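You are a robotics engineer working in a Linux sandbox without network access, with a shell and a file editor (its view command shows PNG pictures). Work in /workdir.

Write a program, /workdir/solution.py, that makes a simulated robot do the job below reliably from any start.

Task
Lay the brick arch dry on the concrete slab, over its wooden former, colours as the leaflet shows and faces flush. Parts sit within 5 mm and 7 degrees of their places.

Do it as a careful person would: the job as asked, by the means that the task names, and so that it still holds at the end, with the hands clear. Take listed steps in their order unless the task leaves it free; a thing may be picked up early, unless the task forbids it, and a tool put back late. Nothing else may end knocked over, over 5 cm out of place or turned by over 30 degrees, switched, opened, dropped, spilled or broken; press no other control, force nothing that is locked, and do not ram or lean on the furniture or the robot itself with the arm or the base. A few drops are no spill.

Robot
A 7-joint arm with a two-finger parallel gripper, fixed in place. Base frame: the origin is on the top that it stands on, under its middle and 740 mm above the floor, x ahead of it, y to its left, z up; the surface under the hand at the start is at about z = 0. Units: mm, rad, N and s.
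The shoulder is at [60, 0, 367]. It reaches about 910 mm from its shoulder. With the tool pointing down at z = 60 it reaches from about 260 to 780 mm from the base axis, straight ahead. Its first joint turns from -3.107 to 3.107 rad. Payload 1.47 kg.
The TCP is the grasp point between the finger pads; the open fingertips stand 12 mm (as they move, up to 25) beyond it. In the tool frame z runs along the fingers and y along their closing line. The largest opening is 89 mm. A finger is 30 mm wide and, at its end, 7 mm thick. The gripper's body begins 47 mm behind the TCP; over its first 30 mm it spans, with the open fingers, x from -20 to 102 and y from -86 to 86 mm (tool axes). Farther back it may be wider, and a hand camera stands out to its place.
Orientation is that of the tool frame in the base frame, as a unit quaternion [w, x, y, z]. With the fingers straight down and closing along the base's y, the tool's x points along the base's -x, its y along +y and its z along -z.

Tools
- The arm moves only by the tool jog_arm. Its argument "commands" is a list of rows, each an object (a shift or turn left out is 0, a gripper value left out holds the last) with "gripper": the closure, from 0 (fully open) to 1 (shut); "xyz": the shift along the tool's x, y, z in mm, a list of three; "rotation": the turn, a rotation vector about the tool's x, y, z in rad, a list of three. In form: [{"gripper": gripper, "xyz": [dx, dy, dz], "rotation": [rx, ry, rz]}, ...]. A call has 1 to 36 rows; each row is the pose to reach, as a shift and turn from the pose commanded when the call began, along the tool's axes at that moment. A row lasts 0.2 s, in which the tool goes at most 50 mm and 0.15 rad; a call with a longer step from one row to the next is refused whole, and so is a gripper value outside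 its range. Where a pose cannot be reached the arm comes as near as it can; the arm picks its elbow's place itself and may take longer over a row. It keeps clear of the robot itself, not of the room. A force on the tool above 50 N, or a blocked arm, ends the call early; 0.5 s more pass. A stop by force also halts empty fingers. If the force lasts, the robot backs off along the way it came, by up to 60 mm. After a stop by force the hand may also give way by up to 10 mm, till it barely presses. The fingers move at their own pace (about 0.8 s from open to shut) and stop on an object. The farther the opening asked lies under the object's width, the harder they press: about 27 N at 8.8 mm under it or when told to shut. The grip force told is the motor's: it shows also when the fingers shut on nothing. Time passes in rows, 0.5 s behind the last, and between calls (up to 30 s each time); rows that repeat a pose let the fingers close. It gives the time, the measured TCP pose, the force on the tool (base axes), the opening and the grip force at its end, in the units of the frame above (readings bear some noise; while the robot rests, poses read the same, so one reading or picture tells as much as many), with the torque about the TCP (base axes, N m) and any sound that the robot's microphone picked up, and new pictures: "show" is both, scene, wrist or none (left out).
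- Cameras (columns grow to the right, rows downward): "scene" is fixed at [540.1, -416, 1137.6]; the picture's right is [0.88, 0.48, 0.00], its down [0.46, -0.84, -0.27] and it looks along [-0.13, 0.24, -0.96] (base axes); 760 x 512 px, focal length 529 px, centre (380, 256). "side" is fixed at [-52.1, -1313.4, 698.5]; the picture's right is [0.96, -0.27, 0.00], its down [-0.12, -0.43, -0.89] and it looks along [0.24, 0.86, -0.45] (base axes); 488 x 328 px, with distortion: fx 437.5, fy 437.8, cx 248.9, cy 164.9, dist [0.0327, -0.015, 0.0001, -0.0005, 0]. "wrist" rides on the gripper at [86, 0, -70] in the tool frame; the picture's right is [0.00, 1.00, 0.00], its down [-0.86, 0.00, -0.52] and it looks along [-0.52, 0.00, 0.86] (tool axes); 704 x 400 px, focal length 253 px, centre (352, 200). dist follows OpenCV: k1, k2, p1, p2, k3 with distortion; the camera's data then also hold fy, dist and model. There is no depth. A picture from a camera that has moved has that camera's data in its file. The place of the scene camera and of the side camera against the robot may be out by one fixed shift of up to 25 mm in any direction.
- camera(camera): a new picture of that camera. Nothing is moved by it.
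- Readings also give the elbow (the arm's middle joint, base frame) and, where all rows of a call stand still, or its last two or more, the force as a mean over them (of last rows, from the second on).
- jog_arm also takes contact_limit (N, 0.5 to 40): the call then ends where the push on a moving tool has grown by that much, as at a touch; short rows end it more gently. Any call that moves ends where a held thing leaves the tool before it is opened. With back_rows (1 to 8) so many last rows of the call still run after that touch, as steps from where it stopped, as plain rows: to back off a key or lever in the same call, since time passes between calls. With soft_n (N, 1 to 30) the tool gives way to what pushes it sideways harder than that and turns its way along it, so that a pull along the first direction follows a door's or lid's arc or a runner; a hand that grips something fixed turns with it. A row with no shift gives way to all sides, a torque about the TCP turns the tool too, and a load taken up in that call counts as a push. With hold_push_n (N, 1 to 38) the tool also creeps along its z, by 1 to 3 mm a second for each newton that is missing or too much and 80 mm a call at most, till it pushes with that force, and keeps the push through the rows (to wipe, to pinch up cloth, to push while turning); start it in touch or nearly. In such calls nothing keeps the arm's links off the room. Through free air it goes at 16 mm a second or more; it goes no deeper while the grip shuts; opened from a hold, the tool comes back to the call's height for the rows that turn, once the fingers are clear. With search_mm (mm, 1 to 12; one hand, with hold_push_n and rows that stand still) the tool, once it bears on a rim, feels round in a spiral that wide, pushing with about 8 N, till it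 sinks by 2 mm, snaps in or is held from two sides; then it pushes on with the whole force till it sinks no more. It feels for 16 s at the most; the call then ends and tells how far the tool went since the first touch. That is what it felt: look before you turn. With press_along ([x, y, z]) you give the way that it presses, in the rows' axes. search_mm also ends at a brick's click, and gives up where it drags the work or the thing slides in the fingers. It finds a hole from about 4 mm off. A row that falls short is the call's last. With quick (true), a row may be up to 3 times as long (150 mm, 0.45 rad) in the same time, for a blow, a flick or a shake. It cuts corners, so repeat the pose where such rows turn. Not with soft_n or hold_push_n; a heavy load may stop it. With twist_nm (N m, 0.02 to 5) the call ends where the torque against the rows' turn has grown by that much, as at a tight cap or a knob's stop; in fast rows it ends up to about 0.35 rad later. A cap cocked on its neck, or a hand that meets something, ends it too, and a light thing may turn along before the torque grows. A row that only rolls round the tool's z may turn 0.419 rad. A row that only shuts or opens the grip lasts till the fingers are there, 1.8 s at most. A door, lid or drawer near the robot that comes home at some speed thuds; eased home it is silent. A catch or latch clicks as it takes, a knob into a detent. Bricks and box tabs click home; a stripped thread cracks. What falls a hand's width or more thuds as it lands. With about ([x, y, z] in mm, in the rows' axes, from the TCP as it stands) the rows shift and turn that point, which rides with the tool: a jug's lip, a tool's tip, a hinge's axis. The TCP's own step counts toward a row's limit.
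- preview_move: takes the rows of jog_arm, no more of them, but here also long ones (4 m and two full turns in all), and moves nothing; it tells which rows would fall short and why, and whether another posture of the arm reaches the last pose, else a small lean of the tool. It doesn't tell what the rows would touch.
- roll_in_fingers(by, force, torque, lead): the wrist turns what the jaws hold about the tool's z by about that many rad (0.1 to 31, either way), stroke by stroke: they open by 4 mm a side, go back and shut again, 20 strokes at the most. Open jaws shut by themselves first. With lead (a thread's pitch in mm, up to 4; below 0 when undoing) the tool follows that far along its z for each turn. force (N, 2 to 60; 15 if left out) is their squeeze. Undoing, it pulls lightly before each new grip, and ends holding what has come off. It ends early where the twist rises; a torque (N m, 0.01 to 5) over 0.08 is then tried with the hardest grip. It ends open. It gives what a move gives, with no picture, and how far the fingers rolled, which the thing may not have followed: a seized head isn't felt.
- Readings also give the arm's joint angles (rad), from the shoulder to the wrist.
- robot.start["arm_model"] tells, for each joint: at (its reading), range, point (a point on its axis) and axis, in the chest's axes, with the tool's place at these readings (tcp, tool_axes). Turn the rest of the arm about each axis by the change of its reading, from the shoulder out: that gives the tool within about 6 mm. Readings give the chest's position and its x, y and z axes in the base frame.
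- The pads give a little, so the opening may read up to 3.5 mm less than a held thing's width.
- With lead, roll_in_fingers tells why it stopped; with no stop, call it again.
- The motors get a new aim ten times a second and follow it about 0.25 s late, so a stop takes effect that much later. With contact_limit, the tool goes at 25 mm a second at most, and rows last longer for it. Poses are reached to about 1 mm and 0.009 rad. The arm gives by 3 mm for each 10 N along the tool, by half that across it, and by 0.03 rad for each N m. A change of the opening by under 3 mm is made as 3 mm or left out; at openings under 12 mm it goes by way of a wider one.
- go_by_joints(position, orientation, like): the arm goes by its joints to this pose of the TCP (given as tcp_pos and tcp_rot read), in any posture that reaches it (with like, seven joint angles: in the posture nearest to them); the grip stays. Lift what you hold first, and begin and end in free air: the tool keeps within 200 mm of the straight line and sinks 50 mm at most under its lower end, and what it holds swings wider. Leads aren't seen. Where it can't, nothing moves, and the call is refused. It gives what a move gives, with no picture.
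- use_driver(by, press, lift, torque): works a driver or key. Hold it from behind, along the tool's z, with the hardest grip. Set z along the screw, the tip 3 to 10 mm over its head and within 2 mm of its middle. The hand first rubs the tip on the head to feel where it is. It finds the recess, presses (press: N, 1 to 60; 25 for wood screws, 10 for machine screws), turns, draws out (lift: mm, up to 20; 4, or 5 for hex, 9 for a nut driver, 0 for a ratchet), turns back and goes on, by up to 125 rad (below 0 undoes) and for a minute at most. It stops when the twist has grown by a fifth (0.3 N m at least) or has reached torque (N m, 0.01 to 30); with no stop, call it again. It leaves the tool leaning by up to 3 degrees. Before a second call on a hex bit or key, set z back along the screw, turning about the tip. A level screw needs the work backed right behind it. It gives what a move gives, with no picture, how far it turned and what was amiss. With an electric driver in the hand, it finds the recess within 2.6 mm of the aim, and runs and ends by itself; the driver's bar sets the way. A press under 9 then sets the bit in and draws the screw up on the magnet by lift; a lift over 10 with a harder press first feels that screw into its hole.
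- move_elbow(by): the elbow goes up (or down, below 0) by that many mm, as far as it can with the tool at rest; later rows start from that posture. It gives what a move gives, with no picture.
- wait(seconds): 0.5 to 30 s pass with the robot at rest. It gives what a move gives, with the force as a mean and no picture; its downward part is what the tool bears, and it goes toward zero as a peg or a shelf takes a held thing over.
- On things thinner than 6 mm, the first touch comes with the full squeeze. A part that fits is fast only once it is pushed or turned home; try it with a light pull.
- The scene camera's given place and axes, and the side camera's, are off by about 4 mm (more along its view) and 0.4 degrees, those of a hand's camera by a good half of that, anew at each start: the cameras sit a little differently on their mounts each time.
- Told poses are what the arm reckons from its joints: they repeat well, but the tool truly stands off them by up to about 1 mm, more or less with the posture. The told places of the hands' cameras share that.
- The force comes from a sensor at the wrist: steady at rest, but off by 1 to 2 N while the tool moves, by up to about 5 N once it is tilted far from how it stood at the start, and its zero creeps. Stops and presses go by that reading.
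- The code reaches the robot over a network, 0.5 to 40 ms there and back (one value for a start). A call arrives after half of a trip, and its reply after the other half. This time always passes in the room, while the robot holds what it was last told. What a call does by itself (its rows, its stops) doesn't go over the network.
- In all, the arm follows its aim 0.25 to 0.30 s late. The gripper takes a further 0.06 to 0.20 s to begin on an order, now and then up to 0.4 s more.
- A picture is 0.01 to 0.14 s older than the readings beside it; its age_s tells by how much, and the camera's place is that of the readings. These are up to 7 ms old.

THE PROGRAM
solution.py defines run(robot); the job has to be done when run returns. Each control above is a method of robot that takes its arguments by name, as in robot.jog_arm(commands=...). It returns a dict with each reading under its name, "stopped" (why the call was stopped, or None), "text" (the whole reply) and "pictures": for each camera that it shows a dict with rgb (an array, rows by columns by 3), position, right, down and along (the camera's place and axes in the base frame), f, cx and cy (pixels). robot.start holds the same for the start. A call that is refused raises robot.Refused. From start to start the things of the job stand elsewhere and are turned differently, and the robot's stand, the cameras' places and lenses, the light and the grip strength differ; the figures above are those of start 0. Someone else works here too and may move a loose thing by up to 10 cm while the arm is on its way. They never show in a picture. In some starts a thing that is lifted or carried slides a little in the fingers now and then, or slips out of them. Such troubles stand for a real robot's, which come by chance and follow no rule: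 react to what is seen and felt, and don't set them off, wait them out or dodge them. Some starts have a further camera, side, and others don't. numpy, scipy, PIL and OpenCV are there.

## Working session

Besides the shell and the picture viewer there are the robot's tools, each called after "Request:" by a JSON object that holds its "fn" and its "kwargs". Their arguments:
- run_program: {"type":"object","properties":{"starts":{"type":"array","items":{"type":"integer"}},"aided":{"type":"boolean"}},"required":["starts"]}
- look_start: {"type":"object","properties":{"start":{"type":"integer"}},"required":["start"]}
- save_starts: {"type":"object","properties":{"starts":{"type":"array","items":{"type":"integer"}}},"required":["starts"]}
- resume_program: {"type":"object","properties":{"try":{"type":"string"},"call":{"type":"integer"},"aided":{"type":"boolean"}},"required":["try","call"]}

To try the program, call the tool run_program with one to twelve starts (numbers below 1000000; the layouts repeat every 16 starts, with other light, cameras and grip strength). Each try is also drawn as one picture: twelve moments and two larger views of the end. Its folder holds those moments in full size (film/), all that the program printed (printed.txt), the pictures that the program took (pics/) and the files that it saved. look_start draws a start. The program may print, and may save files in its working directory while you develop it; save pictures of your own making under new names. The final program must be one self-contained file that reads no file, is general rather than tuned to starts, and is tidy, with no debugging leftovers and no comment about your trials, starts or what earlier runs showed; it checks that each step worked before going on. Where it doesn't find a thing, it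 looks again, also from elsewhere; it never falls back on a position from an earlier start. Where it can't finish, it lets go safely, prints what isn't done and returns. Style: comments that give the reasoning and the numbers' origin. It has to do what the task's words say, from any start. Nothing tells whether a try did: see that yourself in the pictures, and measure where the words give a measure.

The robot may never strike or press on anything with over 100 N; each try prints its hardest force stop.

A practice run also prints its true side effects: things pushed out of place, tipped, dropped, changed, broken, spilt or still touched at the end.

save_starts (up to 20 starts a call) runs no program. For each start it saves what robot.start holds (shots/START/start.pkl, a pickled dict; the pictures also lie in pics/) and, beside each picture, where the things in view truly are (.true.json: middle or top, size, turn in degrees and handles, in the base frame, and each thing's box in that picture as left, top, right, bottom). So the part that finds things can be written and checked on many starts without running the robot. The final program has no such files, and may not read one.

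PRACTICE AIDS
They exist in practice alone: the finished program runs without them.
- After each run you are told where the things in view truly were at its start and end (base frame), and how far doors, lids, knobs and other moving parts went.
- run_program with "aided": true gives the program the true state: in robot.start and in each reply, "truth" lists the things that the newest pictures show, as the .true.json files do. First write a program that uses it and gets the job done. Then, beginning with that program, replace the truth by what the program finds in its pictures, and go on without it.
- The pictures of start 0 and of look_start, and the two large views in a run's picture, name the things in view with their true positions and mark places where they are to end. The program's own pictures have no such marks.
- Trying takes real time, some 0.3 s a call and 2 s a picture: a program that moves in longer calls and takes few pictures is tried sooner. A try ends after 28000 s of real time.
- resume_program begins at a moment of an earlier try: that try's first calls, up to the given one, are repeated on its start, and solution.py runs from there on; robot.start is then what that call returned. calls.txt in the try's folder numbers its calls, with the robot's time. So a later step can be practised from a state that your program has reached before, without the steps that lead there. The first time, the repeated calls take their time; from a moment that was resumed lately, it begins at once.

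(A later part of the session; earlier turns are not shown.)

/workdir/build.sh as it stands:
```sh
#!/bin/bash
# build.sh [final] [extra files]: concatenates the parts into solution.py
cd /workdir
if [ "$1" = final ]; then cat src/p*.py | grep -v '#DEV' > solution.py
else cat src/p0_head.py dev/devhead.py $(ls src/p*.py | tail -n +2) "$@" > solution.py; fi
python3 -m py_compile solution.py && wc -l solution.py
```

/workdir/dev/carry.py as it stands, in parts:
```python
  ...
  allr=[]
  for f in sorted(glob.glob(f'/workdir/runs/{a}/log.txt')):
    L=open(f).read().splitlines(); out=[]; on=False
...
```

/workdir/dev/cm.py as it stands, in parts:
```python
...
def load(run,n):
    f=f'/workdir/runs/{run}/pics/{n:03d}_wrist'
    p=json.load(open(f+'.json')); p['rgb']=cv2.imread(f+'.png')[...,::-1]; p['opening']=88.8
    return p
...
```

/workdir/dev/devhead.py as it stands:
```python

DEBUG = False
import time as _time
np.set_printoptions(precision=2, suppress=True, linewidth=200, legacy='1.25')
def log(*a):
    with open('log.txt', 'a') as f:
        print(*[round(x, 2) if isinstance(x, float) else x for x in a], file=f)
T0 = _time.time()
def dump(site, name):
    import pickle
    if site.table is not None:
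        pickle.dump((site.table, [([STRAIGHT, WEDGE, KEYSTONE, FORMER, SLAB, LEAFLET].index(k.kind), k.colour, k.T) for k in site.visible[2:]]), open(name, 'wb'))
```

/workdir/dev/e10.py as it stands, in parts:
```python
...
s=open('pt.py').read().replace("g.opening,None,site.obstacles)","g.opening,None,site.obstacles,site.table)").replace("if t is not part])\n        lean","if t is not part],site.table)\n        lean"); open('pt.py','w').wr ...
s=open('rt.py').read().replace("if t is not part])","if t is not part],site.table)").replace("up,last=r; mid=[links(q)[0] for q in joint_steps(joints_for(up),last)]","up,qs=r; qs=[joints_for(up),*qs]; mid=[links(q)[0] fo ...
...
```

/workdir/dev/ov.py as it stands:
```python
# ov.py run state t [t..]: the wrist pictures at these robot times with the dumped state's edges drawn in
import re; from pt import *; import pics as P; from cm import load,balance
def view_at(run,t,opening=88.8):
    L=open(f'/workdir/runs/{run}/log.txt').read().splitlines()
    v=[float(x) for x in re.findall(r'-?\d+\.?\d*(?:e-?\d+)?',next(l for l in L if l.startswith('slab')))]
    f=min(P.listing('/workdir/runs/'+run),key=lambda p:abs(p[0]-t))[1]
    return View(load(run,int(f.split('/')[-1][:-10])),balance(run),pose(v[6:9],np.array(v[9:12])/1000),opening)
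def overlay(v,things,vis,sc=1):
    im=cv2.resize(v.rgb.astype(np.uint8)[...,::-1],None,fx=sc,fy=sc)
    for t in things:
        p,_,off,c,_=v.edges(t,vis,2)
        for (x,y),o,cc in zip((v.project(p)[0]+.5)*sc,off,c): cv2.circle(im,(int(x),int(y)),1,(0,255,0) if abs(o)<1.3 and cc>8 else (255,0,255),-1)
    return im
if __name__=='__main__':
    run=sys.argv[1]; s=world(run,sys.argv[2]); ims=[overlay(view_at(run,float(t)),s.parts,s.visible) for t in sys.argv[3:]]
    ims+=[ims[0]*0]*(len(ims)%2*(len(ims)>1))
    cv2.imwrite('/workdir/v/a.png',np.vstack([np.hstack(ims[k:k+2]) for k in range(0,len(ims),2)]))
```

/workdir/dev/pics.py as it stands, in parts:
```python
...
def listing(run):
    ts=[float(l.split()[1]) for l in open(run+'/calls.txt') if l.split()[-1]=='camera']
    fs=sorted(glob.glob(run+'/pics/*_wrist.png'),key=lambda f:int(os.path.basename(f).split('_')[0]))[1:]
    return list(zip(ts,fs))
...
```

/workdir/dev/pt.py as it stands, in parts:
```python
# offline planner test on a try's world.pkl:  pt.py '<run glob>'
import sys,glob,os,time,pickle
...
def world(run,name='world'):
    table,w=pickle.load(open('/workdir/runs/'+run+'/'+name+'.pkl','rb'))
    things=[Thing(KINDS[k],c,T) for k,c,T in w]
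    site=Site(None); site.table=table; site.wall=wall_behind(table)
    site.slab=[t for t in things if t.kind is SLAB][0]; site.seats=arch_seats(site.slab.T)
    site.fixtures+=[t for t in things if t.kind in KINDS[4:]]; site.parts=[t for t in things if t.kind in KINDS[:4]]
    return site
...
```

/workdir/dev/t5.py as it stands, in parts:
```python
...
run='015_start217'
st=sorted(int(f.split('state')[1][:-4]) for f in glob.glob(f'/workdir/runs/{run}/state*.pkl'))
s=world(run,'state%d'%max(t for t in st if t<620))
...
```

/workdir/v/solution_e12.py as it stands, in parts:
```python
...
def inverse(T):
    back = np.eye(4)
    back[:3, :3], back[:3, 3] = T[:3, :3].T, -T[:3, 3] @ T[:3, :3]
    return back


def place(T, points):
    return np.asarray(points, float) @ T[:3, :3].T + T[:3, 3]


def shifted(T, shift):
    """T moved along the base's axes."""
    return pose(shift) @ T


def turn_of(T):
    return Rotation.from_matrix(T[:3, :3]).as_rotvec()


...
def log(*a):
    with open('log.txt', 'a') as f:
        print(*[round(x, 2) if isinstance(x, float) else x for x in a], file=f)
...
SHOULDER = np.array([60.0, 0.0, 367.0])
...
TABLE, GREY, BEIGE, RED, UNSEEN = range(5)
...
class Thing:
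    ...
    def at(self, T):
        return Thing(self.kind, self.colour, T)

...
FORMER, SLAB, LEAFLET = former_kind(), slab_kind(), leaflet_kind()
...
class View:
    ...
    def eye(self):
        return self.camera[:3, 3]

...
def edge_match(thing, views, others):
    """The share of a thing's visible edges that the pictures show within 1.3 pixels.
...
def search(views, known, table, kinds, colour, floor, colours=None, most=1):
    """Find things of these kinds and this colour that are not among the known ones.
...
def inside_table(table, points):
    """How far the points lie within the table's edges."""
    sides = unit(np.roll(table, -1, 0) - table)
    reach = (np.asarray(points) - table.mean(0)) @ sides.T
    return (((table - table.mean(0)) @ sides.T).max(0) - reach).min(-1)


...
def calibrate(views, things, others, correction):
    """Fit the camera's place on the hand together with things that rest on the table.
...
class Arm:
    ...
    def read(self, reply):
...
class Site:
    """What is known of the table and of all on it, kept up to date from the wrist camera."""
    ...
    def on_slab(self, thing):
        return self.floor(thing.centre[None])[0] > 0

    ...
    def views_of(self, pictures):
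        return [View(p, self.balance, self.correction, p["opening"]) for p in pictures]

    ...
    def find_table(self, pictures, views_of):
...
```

Request:
{"fn": "run_program", "kwargs": {"starts": [500,509,507,504,498,499,503,510], "aided": true}}

```text
start 500: the program ran to its end; ended at 2626 s after 1970 calls; force stops 0; side effects: arch brick2a on the floor; arch brick1a was dropped, not set down; arch brick2a was dropped, not set down; arch brick1b was dropped, not set down; arch brick2b was dropped, not set down; arch wedge0a was dropped, not set down; picture: runs/018_start500/film.png
truly, at the start (base frame, mm): wooden former middle [211.0, -198.0, 50.0], turned 43.0 degrees; red straight brick middle [575.0, -74.0, 15.0], turned 51.0 degrees; red straight brick middle [430.0, -204.0, 15.0], turned 103.0 degrees; beige straight brick middle [312.0, 64.0, 15.0], turned 45.0 degrees; beige straight brick middle [697.0, -11.0, 15.0], turned 131.0 degrees; red straight brick middle [196.0, -366.0, 15.0], turned -148.0 degrees; red straight brick middle [758.0, 70.0, 15.0], turned -2.0 degrees; beige wedge brick middle [304.0, -231.0, 20.0], turned 57.0 degrees; beige wedge brick middle [587.0, 222.0, 20.0], turned 50.0 degrees; red wedge brick middle [143.0, -305.0, 20.0], turned 48.0 degrees; red wedge brick middle [688.0, 334.0, 20.0], turned 60.0 degrees; beige wedge brick middle [260.0, -446.0, 33.0], turned 172.0 degrees; beige wedge brick middle [695.0, 150.0, 33.0], turned 12.0 degrees; red wedge brick middle [529.0, 306.0, 33.0], turned -148.0 degrees; red wedge brick middle [318.0, 177.0, 33.0], turned 176.0 degrees; grey keystone middle [696.0, 468.0, 42.0], turned -47.0 degrees
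truly, at the end (base frame, mm): 
Stopped: a red straight brick is nowhere to be seen.
Not laid: red straight brick, beige wedge brick, beige wedge brick, red wedge brick, red wedge brick, beige wedge brick, beige wedge brick, red wedge brick, red wedge brick, grey keystone

start 509: the program ran to its end; ended at 2632 s after 1920 calls; force stops 0; side effects: arch wedge0b on the floor; arch wedge2a was dropped, not set down; arch wedge0a was dropped, not set down; arch wedge2b was dropped, not set down; arch brick1b was dropped, not set down; arch wedge0b was dropped, not set down; picture: runs/018_start509/film.png
truly, at the start (base frame, mm): wooden former middle [390.0, -156.0, 87.0], turned -139.0 degrees; red straight brick middle [514.0, -156.0, 15.0], turned 127.0 degrees; red straight brick middle [412.0, 162.0, 15.0], turned 94.0 degrees; beige straight brick middle [448.0, -244.0, 15.0], turned 176.0 degrees; beige straight brick middle [613.0, -31.0, 15.0], turned 88.0 degrees; red straight brick middle [101.0, -417.0, 15.0], turned 127.0 degrees; red straight brick middle [762.0, 407.0, 15.0], turned -73.0 degrees; beige wedge brick middle [210.0, -113.0, 20.0], turned 69.0 degrees; beige wedge brick middle [641.0, 95.0, 20.0], turned 66.0 degrees; red wedge brick middle [146.0, -263.0, 20.0], turned 61.0 degrees; red wedge brick middle [705.0, 331.0, 20.0], turned 43.0 degrees; beige wedge brick middle [307.0, -340.0, 33.0], turned 79.0 degrees; beige wedge brick middle [503.0, 210.0, 33.0], turned 89.0 degrees; red wedge brick middle [533.0, 310.0, 33.0], turned 118.0 degrees; red wedge brick middle [670.0, 212.0, 33.0], turned -80.0 degrees; grey keystone middle [775.0, 199.0, 42.0], turned -136.0 degrees
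truly, at the end (base frame, mm): wooden former middle [435.0, 3.0, 109.0], turned -135.0 degrees; red straight brick middle [352.0, -77.0, 97.0], turned 45.0 degrees; red straight brick middle [520.0, 89.0, 37.0], turned -135.0 degrees; beige straight brick middle [350.0, -81.0, 67.0], turned 44.0 degrees; beige straight brick middle [521.0, 90.0, 67.0], turned -135.0 degrees; red straight brick middle [350.0, -82.0, 37.0], turned 45.0 degrees; red straight brick middle [521.0, 89.0, 97.0], turned 45.0 degrees; beige wedge brick middle [182.0, -400.0, 25.0], turned 62.0 degrees; beige wedge brick middle [246.0, -688.0, -720.0], turned -84.0 degrees; red wedge brick middle [145.0, -266.0, 20.0], turned 58.0 degrees; red wedge brick middle [705.0, 331.0, 20.0], turned 43.0 degrees; beige wedge brick middle [485.0, -179.0, 25.0], turned 23.0 degrees; beige wedge brick middle [307.0, -287.0, 20.0], turned 92.0 degrees; red wedge brick middle [533.0, 310.0, 33.0], turned 118.0 degrees; red wedge brick middle [669.0, 213.0, 33.0], turned -80.0 degrees; grey keystone middle [775.0, 199.0, 42.0], turned -136.0 degrees
Stopped: too many attempts have failed.
Not laid: beige wedge brick, beige wedge brick, red wedge brick, red wedge brick, beige wedge brick, beige wedge brick, red wedge brick, red wedge brick, grey keystone

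start 507: the program ran to its end; ended at 317 s after 242 calls; force stops 0; side effects: arch former on the floor; picture: runs/018_start507/film.png
truly, at the start (base frame, mm): wooden former middle [222.0, -183.0, 87.0], turned -81.0 degrees; red straight brick middle [513.0, 408.0, 15.0], turned 77.0 degrees; red straight brick middle [443.0, 237.0, 15.0], turned 169.0 degrees; beige straight brick middle [494.0, -197.0, 15.0], turned -64.0 degrees; beige straight brick middle [401.0, 366.0, 15.0], turned 179.0 degrees; red straight brick middle [399.0, -67.0, 15.0], turned 15.0 degrees; red straight brick middle [486.0, 535.0, 15.0], turned -135.0 degrees; beige wedge brick middle [308.0, -66.0, 20.0], turned 82.0 degrees; beige wedge brick middle [380.0, 494.0, 20.0], turned 75.0 degrees; red wedge brick middle [351.0, -167.0, 20.0], turned 68.0 degrees; red wedge brick middle [323.0, 630.0, 20.0], turned 56.0 degrees; beige wedge brick middle [518.0, -32.0, 33.0], turned 13.0 degrees; beige wedge brick middle [249.0, 464.0, 33.0], turned 70.0 degrees; red wedge brick middle [150.0, 485.0, 33.0], turned 57.0 degrees; red wedge brick middle [205.0, 687.0, 33.0], turned -68.0 degrees; grey keystone middle [153.0, 269.0, 42.0], turned 128.0 degrees
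truly, at the end (base frame, mm): wooden former middle [336.0, 118.0, -718.0], turned 86.0 degrees; red straight brick middle [513.0, 408.0, 15.0], turned 77.0 degrees; red straight brick middle [443.0, 237.0, 15.0], turned 169.0 degrees; beige straight brick middle [495.0, -199.0, 15.0], turned -63.0 degrees; beige straight brick middle [401.0, 366.0, 15.0], turned 179.0 degrees; red straight brick middle [398.0, -67.0, 15.0], turned 15.0 degrees; red straight brick middle [486.0, 535.0, 15.0], turned -135.0 degrees; beige wedge brick middle [308.0, -66.0, 20.0], turned 82.0 degrees; beige wedge brick middle [380.0, 494.0, 20.0], turned 75.0 degrees; red wedge brick middle [351.0, -167.0, 20.0], turned 68.0 degrees; red wedge brick middle [323.0, 630.0, 20.0], turned 56.0 degrees; beige wedge brick middle [518.0, -32.0, 33.0], turned 13.0 degrees; beige wedge brick middle [249.0, 464.0, 33.0], turned 70.0 degrees; red wedge brick middle [150.0, 485.0, 33.0], turned 57.0 degrees; red wedge brick middle [205.0, 687.0, 33.0], turned -68.0 degrees; grey keystone middle [153.0, 269.0, 42.0], turned 128.0 degrees
Stopped: a wooden former is nowhere to be seen.
Not laid: wooden former, red straight brick, red straight brick, beige straight brick, beige straight brick, red straight brick, red straight brick, beige wedge brick, beige wedge brick, red wedge brick, red wedge brick, beige wedge brick, beige wedge brick, red wedge brick, red wedge brick, grey keystone

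start 504: the program ran to its end; ended at 2823 s after 2047 calls; force stops 0; side effects: arch wedge1b on the floor; arch wedge3b was dropped, not set down; arch brick1a was dropped, not set down; arch brick0a was dropped, not set down; arch brick1b was dropped, not set down; arch wedge1a was dropped, not set down; picture: runs/018_start504/film.png
truly, at the start (base frame, mm): wooden former middle [216.0, -206.0, 87.0], turned -92.0 degrees; red straight brick middle [471.0, 183.0, 15.0], turned 99.0 degrees; red straight brick middle [453.0, 332.0, 15.0], turned 78.0 degrees; beige straight brick middle [420.0, 34.0, 15.0], turned 173.0 degrees; beige straight brick middle [506.0, 685.0, 15.0], turned 96.0 degrees; red straight brick middle [452.0, -105.0, 15.0], turned 129.0 degrees; red straight brick middle [210.0, 472.0, 15.0], turned 21.0 degrees; beige wedge brick middle [206.0, 33.0, 20.0], turned 84.0 degrees; beige wedge brick middle [349.0, 489.0, 20.0], turned 54.0 degrees; red wedge brick middle [322.0, -122.0, 20.0], turned 102.0 degrees; red wedge brick middle [373.0, 608.0, 20.0], turned 92.0 degrees; beige wedge brick middle [392.0, 114.0, 33.0], turned 21.0 degrees; beige wedge brick middle [454.0, 502.0, 33.0], turned -123.0 degrees; red wedge brick middle [154.0, 265.0, 33.0], turned 78.0 degrees; red wedge brick middle [412.0, 726.0, 33.0], turned -172.0 degrees; grey keystone middle [213.0, 615.0, 42.0], turned 98.0 degrees
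truly, at the end (base frame, mm): wooden former middle [305.0, 210.0, 109.0], turned 90.0 degrees; red straight brick middle [305.0, 89.0, 37.0], turned -89.0 degrees; red straight brick middle [305.0, 331.0, 37.0], turned -91.0 degrees; beige straight brick middle [306.0, 332.0, 67.0], turned 90.0 degrees; beige straight brick middle [306.0, 92.0, 67.0], turned 92.0 degrees; red straight brick middle [302.0, 90.0, 97.0], turned 93.0 degrees; red straight brick middle [307.0, 332.0, 97.0], turned 90.0 degrees; beige wedge brick middle [306.0, 334.0, 132.0], turned -89.0 degrees; beige wedge brick middle [305.0, 93.0, 132.0], turned -90.0 degrees; red wedge brick middle [306.0, 108.0, 170.0], turned 90.0 degrees; red wedge brick middle [361.0, -76.0, -720.0], turned -63.0 degrees; beige wedge brick middle [306.0, 290.0, 199.0], turned -89.0 degrees; beige wedge brick middle [305.0, 134.0, 202.0], turned 90.0 degrees; red wedge brick middle [304.0, 321.0, 171.0], turned -89.0 degrees; red wedge brick middle [305.0, 249.0, 223.0], turned 90.0 degrees; grey keystone middle [458.0, 389.0, 42.0], turned 0.0 degrees
Stopped: a red wedge brick is nowhere to be seen.
Not laid: red wedge brick, grey keystone

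start 498: the program ran to its end; ended at 894 s after 636 calls; force stops 0; side effects: none; picture: runs/018_start498/film.png
truly, at the start (base frame, mm): wooden former middle [75.0, -212.0, 87.0], turned -24.0 degrees; red straight brick middle [490.0, 121.0, 15.0], turned -125.0 degrees; red straight brick middle [487.0, 217.0, 15.0], turned -83.0 degrees; beige straight brick middle [491.0, 18.0, 15.0], turned 9.0 degrees; beige straight brick middle [449.0, 325.0, 15.0], turned 105.0 degrees; red straight brick middle [410.0, -100.0, 15.0], turned 153.0 degrees; red straight brick middle [423.0, 420.0, 15.0], turned 108.0 degrees; beige wedge brick middle [220.0, -115.0, 20.0], turned 79.0 degrees; beige wedge brick middle [272.0, 406.0, 20.0], turned 110.0 degrees; red wedge brick middle [320.0, -173.0, 20.0], turned 76.0 degrees; red wedge brick middle [269.0, 534.0, 20.0], turned 58.0 degrees; beige wedge brick middle [402.0, -215.0, 33.0], turned 90.0 degrees; beige wedge brick middle [392.0, 228.0, 33.0], turned -23.0 degrees; red wedge brick middle [177.0, 350.0, 33.0], turned -165.0 degrees; red wedge brick middle [268.0, 714.0, 33.0], turned -152.0 degrees; grey keystone middle [440.0, 601.0, 42.0], turned 54.0 degrees
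truly, at the end (base frame, mm): wooden former middle [306.0, 160.0, 109.0], turned -90.0 degrees; red straight brick middle [306.0, 37.0, 37.0], turned -90.0 degrees; red straight brick middle [305.0, 41.0, 97.0], turned -89.0 degrees; beige straight brick middle [305.0, 39.0, 67.0], turned -90.0 degrees; beige straight brick middle [306.0, 282.0, 67.0], turned 90.0 degrees; red straight brick middle [306.0, 283.0, 97.0], turned -90.0 degrees; red straight brick middle [305.0, 282.0, 37.0], turned 90.0 degrees; beige wedge brick middle [305.0, 238.0, 201.0], turned -91.0 degrees; beige wedge brick middle [306.0, 279.0, 132.0], turned 88.0 degrees; red wedge brick middle [306.0, 201.0, 223.0], turned -90.0 degrees; red wedge brick middle [305.0, 265.0, 171.0], turned 88.0 degrees; beige wedge brick middle [306.0, 84.0, 202.0], turned -90.0 degrees; beige wedge brick middle [306.0, 43.0, 132.0], turned 91.0 degrees; red wedge brick middle [306.0, 57.0, 171.0], turned 90.0 degrees; red wedge brick middle [306.0, 119.0, 222.0], turned -90.0 degrees; grey keystone middle [306.0, 161.0, 239.0], turned 90.0 degrees
The arch is laid.

start 499: the program ran to its end; ended at 490 s after 380 calls; force stops 0; side effects: arch brick1a on the floor; arch brick1b on the floor; picture: runs/018_start499/film.png
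truly, at the start (base frame, mm): wooden former middle [163.0, -195.0, 87.0], turned 40.0 degrees; red straight brick middle [445.0, -152.0, 15.0], turned -48.0 degrees; red straight brick middle [509.0, -49.0, 15.0], turned -141.0 degrees; beige straight brick middle [433.0, -270.0, 15.0], turned 156.0 degrees; beige straight brick middle [650.0, 54.0, 15.0], turned 151.0 degrees; red straight brick middle [298.0, -279.0, 15.0], turned -135.0 degrees; red straight brick middle [615.0, -103.0, 15.0], turned 47.0 degrees; beige wedge brick middle [258.0, -204.0, 20.0], turned 43.0 degrees; beige wedge brick middle [564.0, 215.0, 20.0], turned 78.0 degrees; red wedge brick middle [201.0, -329.0, 20.0], turned 30.0 degrees; red wedge brick middle [674.0, 260.0, 20.0], turned 37.0 degrees; beige wedge brick middle [280.0, -409.0, 33.0], turned -19.0 degrees; beige wedge brick middle [797.0, 203.0, 33.0], turned 48.0 degrees; red wedge brick middle [330.0, 119.0, 33.0], turned -55.0 degrees; red wedge brick middle [384.0, 195.0, 33.0], turned 142.0 degrees; grey keystone middle [793.0, 87.0, 42.0], turned -114.0 degrees
truly, at the end (base frame, mm): 
Stopped: a beige straight brick is nowhere to be seen.
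Not laid: beige straight brick, beige straight brick, red straight brick, red straight brick, beige wedge brick, beige wedge brick, red wedge brick, red wedge brick, beige wedge brick, beige wedge brick, red wedge brick, red wedge brick, grey keystone

start 503: the program ran to its end; ended at 2233 s after 1460 calls; force stops 0; side effects: none; picture: runs/018_start503/film.png
truly, at the start (base frame, mm): wooden former middle [194.0, -248.0, 87.0], turned -73.0 degrees; red straight brick middle [204.0, 213.0, 15.0], turned -166.0 degrees; red straight brick middle [103.0, 252.0, 15.0], turned -167.0 degrees; beige straight brick middle [436.0, 147.0, 15.0], turned -103.0 degrees; beige straight brick middle [423.0, 616.0, 15.0], turned 26.0 degrees; red straight brick middle [477.0, -47.0, 15.0], turned 173.0 degrees; red straight brick middle [205.0, 458.0, 15.0], turned -69.0 degrees; beige wedge brick middle [257.0, -60.0, 20.0], turned 106.0 degrees; beige wedge brick middle [435.0, 388.0, 20.0], turned 69.0 degrees; red wedge brick middle [416.0, -200.0, 20.0], turned 94.0 degrees; red wedge brick middle [331.0, 578.0, 20.0], turned 91.0 degrees; beige wedge brick middle [384.0, -76.0, 33.0], turned 106.0 degrees; beige wedge brick middle [354.0, 411.0, 33.0], turned -98.0 degrees; red wedge brick middle [404.0, 490.0, 33.0], turned 86.0 degrees; red wedge brick middle [494.0, 498.0, 33.0], turned -111.0 degrees; grey keystone middle [396.0, 713.0, 42.0], turned 2.0 degrees
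truly, at the end (base frame, mm): wooden former middle [305.0, 210.0, 109.0], turned -90.0 degrees; red straight brick middle [306.0, 332.0, 97.0], turned 90.0 degrees; red straight brick middle [306.0, 331.0, 37.0], turned 90.0 degrees; beige straight brick middle [305.0, 332.0, 67.0], turned 90.0 degrees; beige straight brick middle [305.0, 90.0, 67.0], turned 90.0 degrees; red straight brick middle [305.0, 91.0, 37.0], turned 90.0 degrees; red straight brick middle [305.0, 89.0, 97.0], turned 90.0 degrees; beige wedge brick middle [306.0, 134.0, 202.0], turned -90.0 degrees; beige wedge brick middle [305.0, 93.0, 132.0], turned -90.0 degrees; red wedge brick middle [306.0, 313.0, 170.0], turned -90.0 degrees; red wedge brick middle [305.0, 169.0, 222.0], turned -90.0 degrees; beige wedge brick middle [305.0, 328.0, 132.0], turned 90.0 degrees; beige wedge brick middle [305.0, 287.0, 202.0], turned -90.0 degrees; red wedge brick middle [305.0, 252.0, 222.0], turned -90.0 degrees; red wedge brick middle [305.0, 107.0, 170.0], turned 90.0 degrees; grey keystone middle [308.0, 210.0, 239.0], turned 87.0 degrees
Stopped: a wooden former is nowhere to be seen.
Not laid: wooden former, red straight brick, red straight brick, beige straight brick, beige straight brick, red straight brick, red straight brick, beige wedge brick, beige wedge brick, red wedge brick, red wedge brick, beige wedge brick, beige wedge brick, red wedge brick, red wedge brick, grey keystone

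start 510: the program ran to its end; ended at 261 s after 182 calls; force stops 0; side effects: none; picture: runs/018_start510/film.png
truly, at the start (base frame, mm): wooden former middle [411.0, -91.0, 87.0], turned -89.0 degrees; red straight brick middle [491.0, 260.0, 15.0], turned 152.0 degrees; red straight brick middle [164.0, 251.0, 15.0], turned 170.0 degrees; beige straight brick middle [401.0, 96.0, 15.0], turned 98.0 degrees; beige straight brick middle [490.0, 140.0, 15.0], turned -63.0 degrees; red straight brick middle [463.0, -287.0, 15.0], turned 62.0 degrees; red straight brick middle [474.0, 370.0, 15.0], turned -19.0 degrees; beige wedge brick middle [263.0, -17.0, 20.0], turned 59.0 degrees; beige wedge brick middle [383.0, 433.0, 20.0], turned 73.0 degrees; red wedge brick middle [234.0, -209.0, 20.0], turned 58.0 degrees; red wedge brick middle [406.0, 618.0, 20.0], turned 89.0 degrees; beige wedge brick middle [500.0, -113.0, 33.0], turned 111.0 degrees; beige wedge brick middle [476.0, 502.0, 33.0], turned 30.0 degrees; red wedge brick middle [138.0, 344.0, 33.0], turned 21.0 degrees; red wedge brick middle [276.0, 496.0, 33.0], turned 102.0 degrees; grey keystone middle [168.0, 713.0, 42.0], turned 143.0 degrees
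truly, at the end (base frame, mm): wooden former middle [224.0, -40.0, 34.0], turned 122.0 degrees; red straight brick middle [491.0, 260.0, 15.0], turned 152.0 degrees; red straight brick middle [164.0, 251.0, 15.0], turned 170.0 degrees; beige straight brick middle [401.0, 96.0, 15.0], turned 98.0 degrees; beige straight brick middle [490.0, 140.0, 15.0], turned -63.0 degrees; red straight brick middle [463.0, -287.0, 15.0], turned 62.0 degrees; red straight brick middle [474.0, 370.0, 15.0], turned -19.0 degrees; beige wedge brick middle [264.0, -13.0, 20.0], turned 56.0 degrees; beige wedge brick middle [383.0, 433.0, 20.0], turned 73.0 degrees; red wedge brick middle [234.0, -212.0, 20.0], turned 53.0 degrees; red wedge brick middle [406.0, 618.0, 20.0], turned 89.0 degrees; beige wedge brick middle [500.0, -113.0, 33.0], turned 111.0 degrees; beige wedge brick middle [476.0, 502.0, 33.0], turned 30.0 degrees; red wedge brick middle [138.0, 344.0, 33.0], turned 21.0 degrees; red wedge brick middle [276.0, 496.0, 33.0], turned 102.0 degrees; grey keystone middle [168.0, 713.0, 42.0], turned 143.0 degrees
Stopped: a wooden former lies in the way and cannot be taken.
Not laid: wooden former, red straight brick, red straight brick, beige straight brick, beige straight brick, red straight brick, red straight brick, beige wedge brick, beige wedge brick, red wedge brick, red wedge brick, beige wedge brick, beige wedge brick, red wedge brick, red wedge brick, grey keystone
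```

```bash
cd /workdir; ./build.sh; cat dev/summ.py; for s in 499 507 510; do echo == $s; grep -v "^    jog" runs/018_start$s/log.txt | grep "MOVE\|INJECT\|DROPPED\|found\|outcome\|MISH\|NO ROUTE" | cut -c1-150; done
```

```text
2148 solution.py
# summ.py glob: the unusual events of each try
import sys,glob,re,os
for run in sorted(glob.glob('/workdir/runs/'+sys.argv[1]),key=lambda r:(r.split('_start')[0],int(r.split('_start')[1]))):
    if not os.path.exists(run+'/log.txt'): continue
    L=open(run+'/log.txt').read().splitlines(); ev=[]; k='-'; t=0; laid=[]; arch=''
    for l in L:
        w=l.split()
        if not w: continue
        if w[0]=='jog': t=w[2] if w[1]=='swing' else w[1]
        tag=None
        if w[0]=='MOVE': k=w[1]; n=locals().get('n',0)+1
        elif w[0] in('MISHAP','INJECT','doubt','gone','cannot','NO','REFUSED','preview','no'): tag=w[0]
        elif w[0]=='outcome' and w[1]!='seated': tag=w[1]
        elif w[0]=='found' and (w[1]!='16' or k!='-'): tag='found'+w[1]
        elif w[0]=='ARCH': arch=l; tag='ARCH'
        elif w[0]=='LAID' and w[1]=='[]': tag='aside'
        elif w[0]=='held':
            v=[float(x) for x in re.findall(r'-?\d+\.?\d*',l)]
            if max(map(abs,v[:6]))>2.5: tag=f'slide({max(map(abs,v[:3])):.0f}mm,{max(map(abs,v[3:6])):.0f}d,m{v[6]})'
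        if 'passed its limit' in l and w[0]=='jog': tag='FORCE'
        if tag: ev.append(f'{k}@{float(t):.0f}:{tag}')
    e=[[float(x) for x in p.split(',')] for p in re.findall(r'\[([\d., ]+)\]',arch)]
    st=[float(l.split()[1]) for l in L if l.split()[:1] in(['start'],['end'])]
    print(run[14:],'moves',sum(l.startswith('MOVE') for l in L),'real',round((st[-1]-st[0])%10000),'worst',e and (max(x[0] for x in e),max(x[-1] for x in e)),' '.join(ev[:int(sys.argv[2]) if len(sys.argv)>2 else 14]),len(ev))
== 499
found 16 missing
MOVE 0 wooden former [ 162.75 -195.54  103.54] -> [435.36   3.55 124.58] cost 0.29 w 44.0 lean 10 10 real 2845.68
  outcome seated
MOVE 1 red straight brick [ 445.48 -152.55   15.08] -> [350.34 -81.44  36.46] cost 1.05 w 50.0 lean 20 20 real 2894.85
  outcome seated
MOVE 2 red straight brick [ 616.11 -103.35   15.23] -> [520.64  88.52  36.71] cost 1.11 w 50.0 lean 20 20 real 2929.05
  outcome seated
MOVE 3 beige straight brick [ 433.24 -270.85   15.26] -> [350.3  -81.44  66.46] cost 0.86 w 50.0 lean 10 10 real 2961.47
  INJECT swing [ 369.84 -130.83  120.28]
  DROPPED [ 369.87 -130.82  120.28]
found 15 missing beige straight brick
found 15 missing beige straight brick
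found 15 missing beige straight brick
MOVE 3 beige straight brick [651.07  53.65  15.07] -> [350.3  -81.44  66.46] cost 0.95 w 50.0 lean 10 10 real 3044.65
  INJECT swing [ 460.1  -103.74  185.39]
  DROPPED [ 396.82 -143.17  195.15]
found 14 missing beige straight brick beige straight brick
found 14 missing beige straight brick beige straight brick
found 14 missing beige straight brick beige straight brick
found 14 missing beige straight brick beige straight brick
found 14 missing beige straight brick beige straight brick
found 14 missing beige straight brick beige straight brick
found 14 missing beige straight brick beige straight brick
== 507
found 16 missing
MOVE 0 wooden former [ 221.94 -183.47  103.44] -> [304.49 209.33 124.49] cost 0.27 w 44.0 lean 0 0 real 2874.81
  INJECT swing [ 410.38 -119.87  201.26]
  DROPPED [303.94 209.57 204.36]
found 15 missing wooden former
found 15 missing wooden former
found 15 missing wooden former
found 15 missing wooden former
found 15 missing wooden former
found 15 missing wooden former
found 15 missing wooden former
== 510
found 16 missing
MOVE 0 beige wedge brick [266.36 -19.09  24.98] -> [ 331. -287.   25.] cost 1.52 w 48.42 lean 10 10 real 2875.55
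found 15 missing beige wedge brick
found 16 missing
MOVE 0 wooden former [411.65 -92.94 102.65] -> [305.15 193.37 122.49] cost 0.2 w 44.0 lean 0 0 real 2915.89
  outcome blocked
  outcome seated
MOVE 0 wooden former [  81.21 -362.07  102.64] -> [305.15 193.37 122.49] cost 0.4 w 44.0 lean 0 0 real 2993.52
  INJECT swing [ 395.09 -150.8   201.04]
  DROPPED [304.98 193.27 202.24]
found 16 missing
MOVE 0 wooden former [208.59 -49.87  36.83] -> [ 331. -362.   22.] cost 2.78 w 30.0 lean 16 30 real 3033.4
```

```bash
cd /workdir/dev; cat > drops.py <<'E'
# drops.py globs: every drop, where it was in the slab's frame, and where the part was next seen
from pt import *
import re
num=lambda s:np.array([float(x) for x in re.findall(r'-?\d+\.?\d*',s)])
rows=[]
for a in sys.argv[1:]:
  for f in sorted(glob.glob(f'/workdir/runs/{a}/log.txt')):
    run=f[14:-8]
    if not os.path.exists(f[:-7]+'world.pkl'): continue
    w=world(run); L=open(f).read().splitlines(); states=sorted(int(os.path.basename(p)[5:-4]) for p in glob.glob(f[:-7]+'state*.pkl'))
    inj=None; t=0
    sgn=np.sign(w.slab.T[:3,1]@(w.slab.centre-SHOULDER))
    for l in L:
        x=l.split()
        if x[0]=='jog': t=float(x[2] if x[1]=='swing' else x[1])
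        if x[0]=='MOVE': k=x[1]; inj=None; name=' '.join(x[2:4]); src=num(l[l.index('['):])[:3]
        if x[0]=='INJECT': inj=num(l)
        if x[0]=='DROPPED':
            p=inj if inj is not None else num(l); b=[s for s in states if s<=t]; n=[s for s in states if s>t]
            if not b: continue
            A=world(run,f'state{b[-1]}'); nm=f'state{n[0]}' if n else 'last'
            if not os.path.exists(f[:-7]+nm+'.pkl'): continue
            B=world(run,nm); me=min(A.parts,key=lambda q:np.linalg.norm(q.centre-src)); rest=[q for q in A.parts if q is not me]
            new=[q for q in B.parts if q.kind is me.kind and q.colour==me.colour and min([np.linalg.norm(q.centre-r.centre) for r in rest if r.kind is q.kind and r.colour==q.colour]+[99])>15]
            loc=place(inverse(w.slab.T),p); near=min(np.linalg.norm((r.centre-p)[:2]) for r in rest if not w.on_slab(r)) if any(not w.on_slab(r) for r in rest) else 999
            d=min([np.linalg.norm((q.centre-p)[:2]) for q in new],default=-1)
            rows.append((abs(loc[0]),loc[1]*sgn,p[2],near,inside_table(w.table,p),d,len(A.parts)-len(B.parts),run,k,name,'I' if inj is not None else 'N'))
zone=lambda r:'arch' if r[0]<170 and abs(r[1])<45 else 'slab' if r[0]<215 and abs(r[1])<95 else 'brick' if r[3]<60 else 'table'
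for z in('table','brick','slab','arch'):
    print(z,' '.join(f'{r[10]}{r[9].split()[1][0]}{r[2]:.0f}:{"LOST" if r[5]<0 else round(r[5])}'+(f'({r[1]:.0f})' if z=='slab' else '') for r in sorted(rows,key=lambda r:r[2]) if zone(r)==z))
E
python drops.py '014*' '015*' '016*' '017*' '018*'; grep "^slab" ../runs/01[4578]*/log.txt | sed 's/..\/runs\///; s/\/log.txt:slab//' | awk '{print}' | cut -c1-130 | awk 'NR%1==0' | grep "start510\|start414\|start206"
```

```text
table Is45:1 Ns62:1 Ns63:1 Ns64:6 Is65:2 Iw70:3 Nw70:2 Nk73:2 Nw74:4 Iw74:19 Nw86:6 Nw86:1 Iw86:3 Nw86:2 Nw87:4 Is109:2 Ns109:32 Is109:8 Ns110:72 Is110:6 Is113:17 Is113:2 Is114:10 Is114:11 Is114:22 Nw117:7 Iw118:25 Iw119:67 Iw120:30 Is122:20 Is130:6 Ns131:3 Is132:8 Is132:16 Is132:8 Is133:3 Iw134:30 Ns134:1 Is135:23 Is136:498 Is136:57 Is137:11 Iw138:118 Is138:80 Iw138:4 Is139:130 Iw139:14 Iw143:12 Iw149:166 Is150:95 Is152:62 Nw159:36 Ik164:1 Nk166:102 Ns169:23 Is184:8 Iw184:26 Is184:2 Is185:49 If201:212 Nf202:LOST Is209:3 Nw210:19 Iw215:163 Nf216:325 Nw228:4 Nw231:68 Iw233:52 Is234:55 Ns236:44 Iw239:196 Is241:150 Nw249:102 Nw250:45 Nw267:59 Nw313:48 Nw320:124 Nk333:117 Is355:45 Is384:7
brick Is113:1 Is132:91 Is134:96 Iw138:LOST Is140:214 If201:LOST Is235:40
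slab Is120:LOST(49) Is120:LOST(-25) Is121:71(-25) Is125:LOST(48) Is132:3(25) Is132:8(-24) Ns156:51(66) Iw158:161(48) Iw158:121(42) Iw159:198(5) Is159:34(79) Is173:104(70) Is173:46(70) Ns184:104(51) Is185:LOST(93) Is199:75(89) Is201:27(90) Is204:48(90) Iw207:209(60) Iw209:LOST(54) Iw214:31(63) If226:LOST(76) Is235:22(-86) Is235:175(63) Iw238:62(54) Nw251:LOST(95) Iw258:181(55)
arch Is64:5 Is65:5 Ns85:8 Is94:13 Ns115:3 Is119:16 Is120:150 Is120:119 Is174:68 Is175:LOST Nf178:0 If202:1 Is202:22 Is203:4 Is203:11 Is204:11 Iw206:15 Is219:32 Is220:19 Iw227:5 Iw230:4 Iw234:144 Iw237:13 Iw238:LOST Iw239:214 Iw239:LOST Iw239:11 Iw242:3 Iw243:4 Iw244:4 Is244:144 Iw259:15 Iw259:96 Iw263:11 Iw264:19 Iw268:15 Iw301:97 Ik348:LOST
015_start206 [305.37 210.53  21.36] [ 0.   -0.    1.57] mount [-1.91 -2.19  4.54] [-2.48 -0.69 -1.32] 18 leaflet [ 53.67 515.49  5
017_start414 [305.08 209.05  21.45] [-0.   -0.   -1.57] mount [-0.83  0.07  1.09] [-1.19 -0.88  1.65] 18 leaflet [ 53.55 514.47  5
018_start510 [305.22 193.26  19.49] [-0.    0.    1.57] mount [ 0.73 -0.77 -4.78] [-0.51 -2.74 -0.31] 18 leaflet [ 53.9  516.35  4
```

```bash
cd /workdir/dev; cat > t9.py <<'E'
# offline survey (slab and mount) on the saved pictures of tries
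from ov import *
import re
def pictures(run):
    L=open(f'/workdir/runs/{run}/log.txt').read().splitlines()
    k=next(i for i,l in enumerate(L) if l.startswith('slab')); w=L[k-1].split(); t=float(w[2] if w[1]=='swing' else w[1])
    return [load(run,int(f.split('/')[-1][:-10])) for tt,f in P.listing('/workdir/runs/'+run) if tt<t+3]
if __name__=='__main__':
    run=sys.argv[1]; ps=pictures(run); s=Site(None); n=len(ps)-6
    views=s.find_table(ps[:n],s.views_of); solution.DEBUG=True; solution.log=print
    leaflet = search(views, s.fixtures, s.table, [LEAFLET], GREY, s.floor,[GREY, BEIGE, RED])
    slab = search(views, s.fixtures + leaflet, s.table, [SLAB], GREY, s.floor)[0]
    print(slab.T[:3,3]); views=s.views_of(ps); s.fixtures+=leaflet
    for sh in (0,8,16,-8):
        b=slab.at(shifted(slab.T,Y*sh)); c=calibrate(views,[b],s.fixtures,np.eye(4)); print(sh,b.T[:3,3],c[:3,3],turn_of(c)*1000,edge_match(b,views,s.fixtures))
    views=s.views_of(ps)
    ims=[overlay(v,[slab],s.fixtures) for v in views[-6:]]
    cv2.imwrite('/workdir/v/a.png',np.vstack([np.hstack(ims[k:k+2]) for k in range(0,6,2)]))
E
python t9.py 018_start510
```

```text
guess ('leaflet', 1, array([ 56., 514.,  49.]), array([0., 0., 1.]), 1.0) 0.69 False
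guess ('slab', 1, array([305., 208.,   9.]), array([-0., -0.,  1.]), 1.0) 0.93 False
[305.11 208.15  19.23]
0 [304.73 209.72  20.18] [ 0.23  0.02 -4.73] [-0.34 -3.53 -2.07] 0.9375
8 [304.73 209.72  20.18] [ 0.23  0.02 -4.73] [-0.34 -3.53 -2.07] 0.9375
16 [305.   224.76  19.16] [ 0.57 -0.44 -4.15] [-0.43 -2.95 -0.48] 0.8125386677665499
-8 [304.73 209.72  20.18] [ 0.23  0.02 -4.73] [-0.34 -3.54 -2.07] 0.9368318756073858
```

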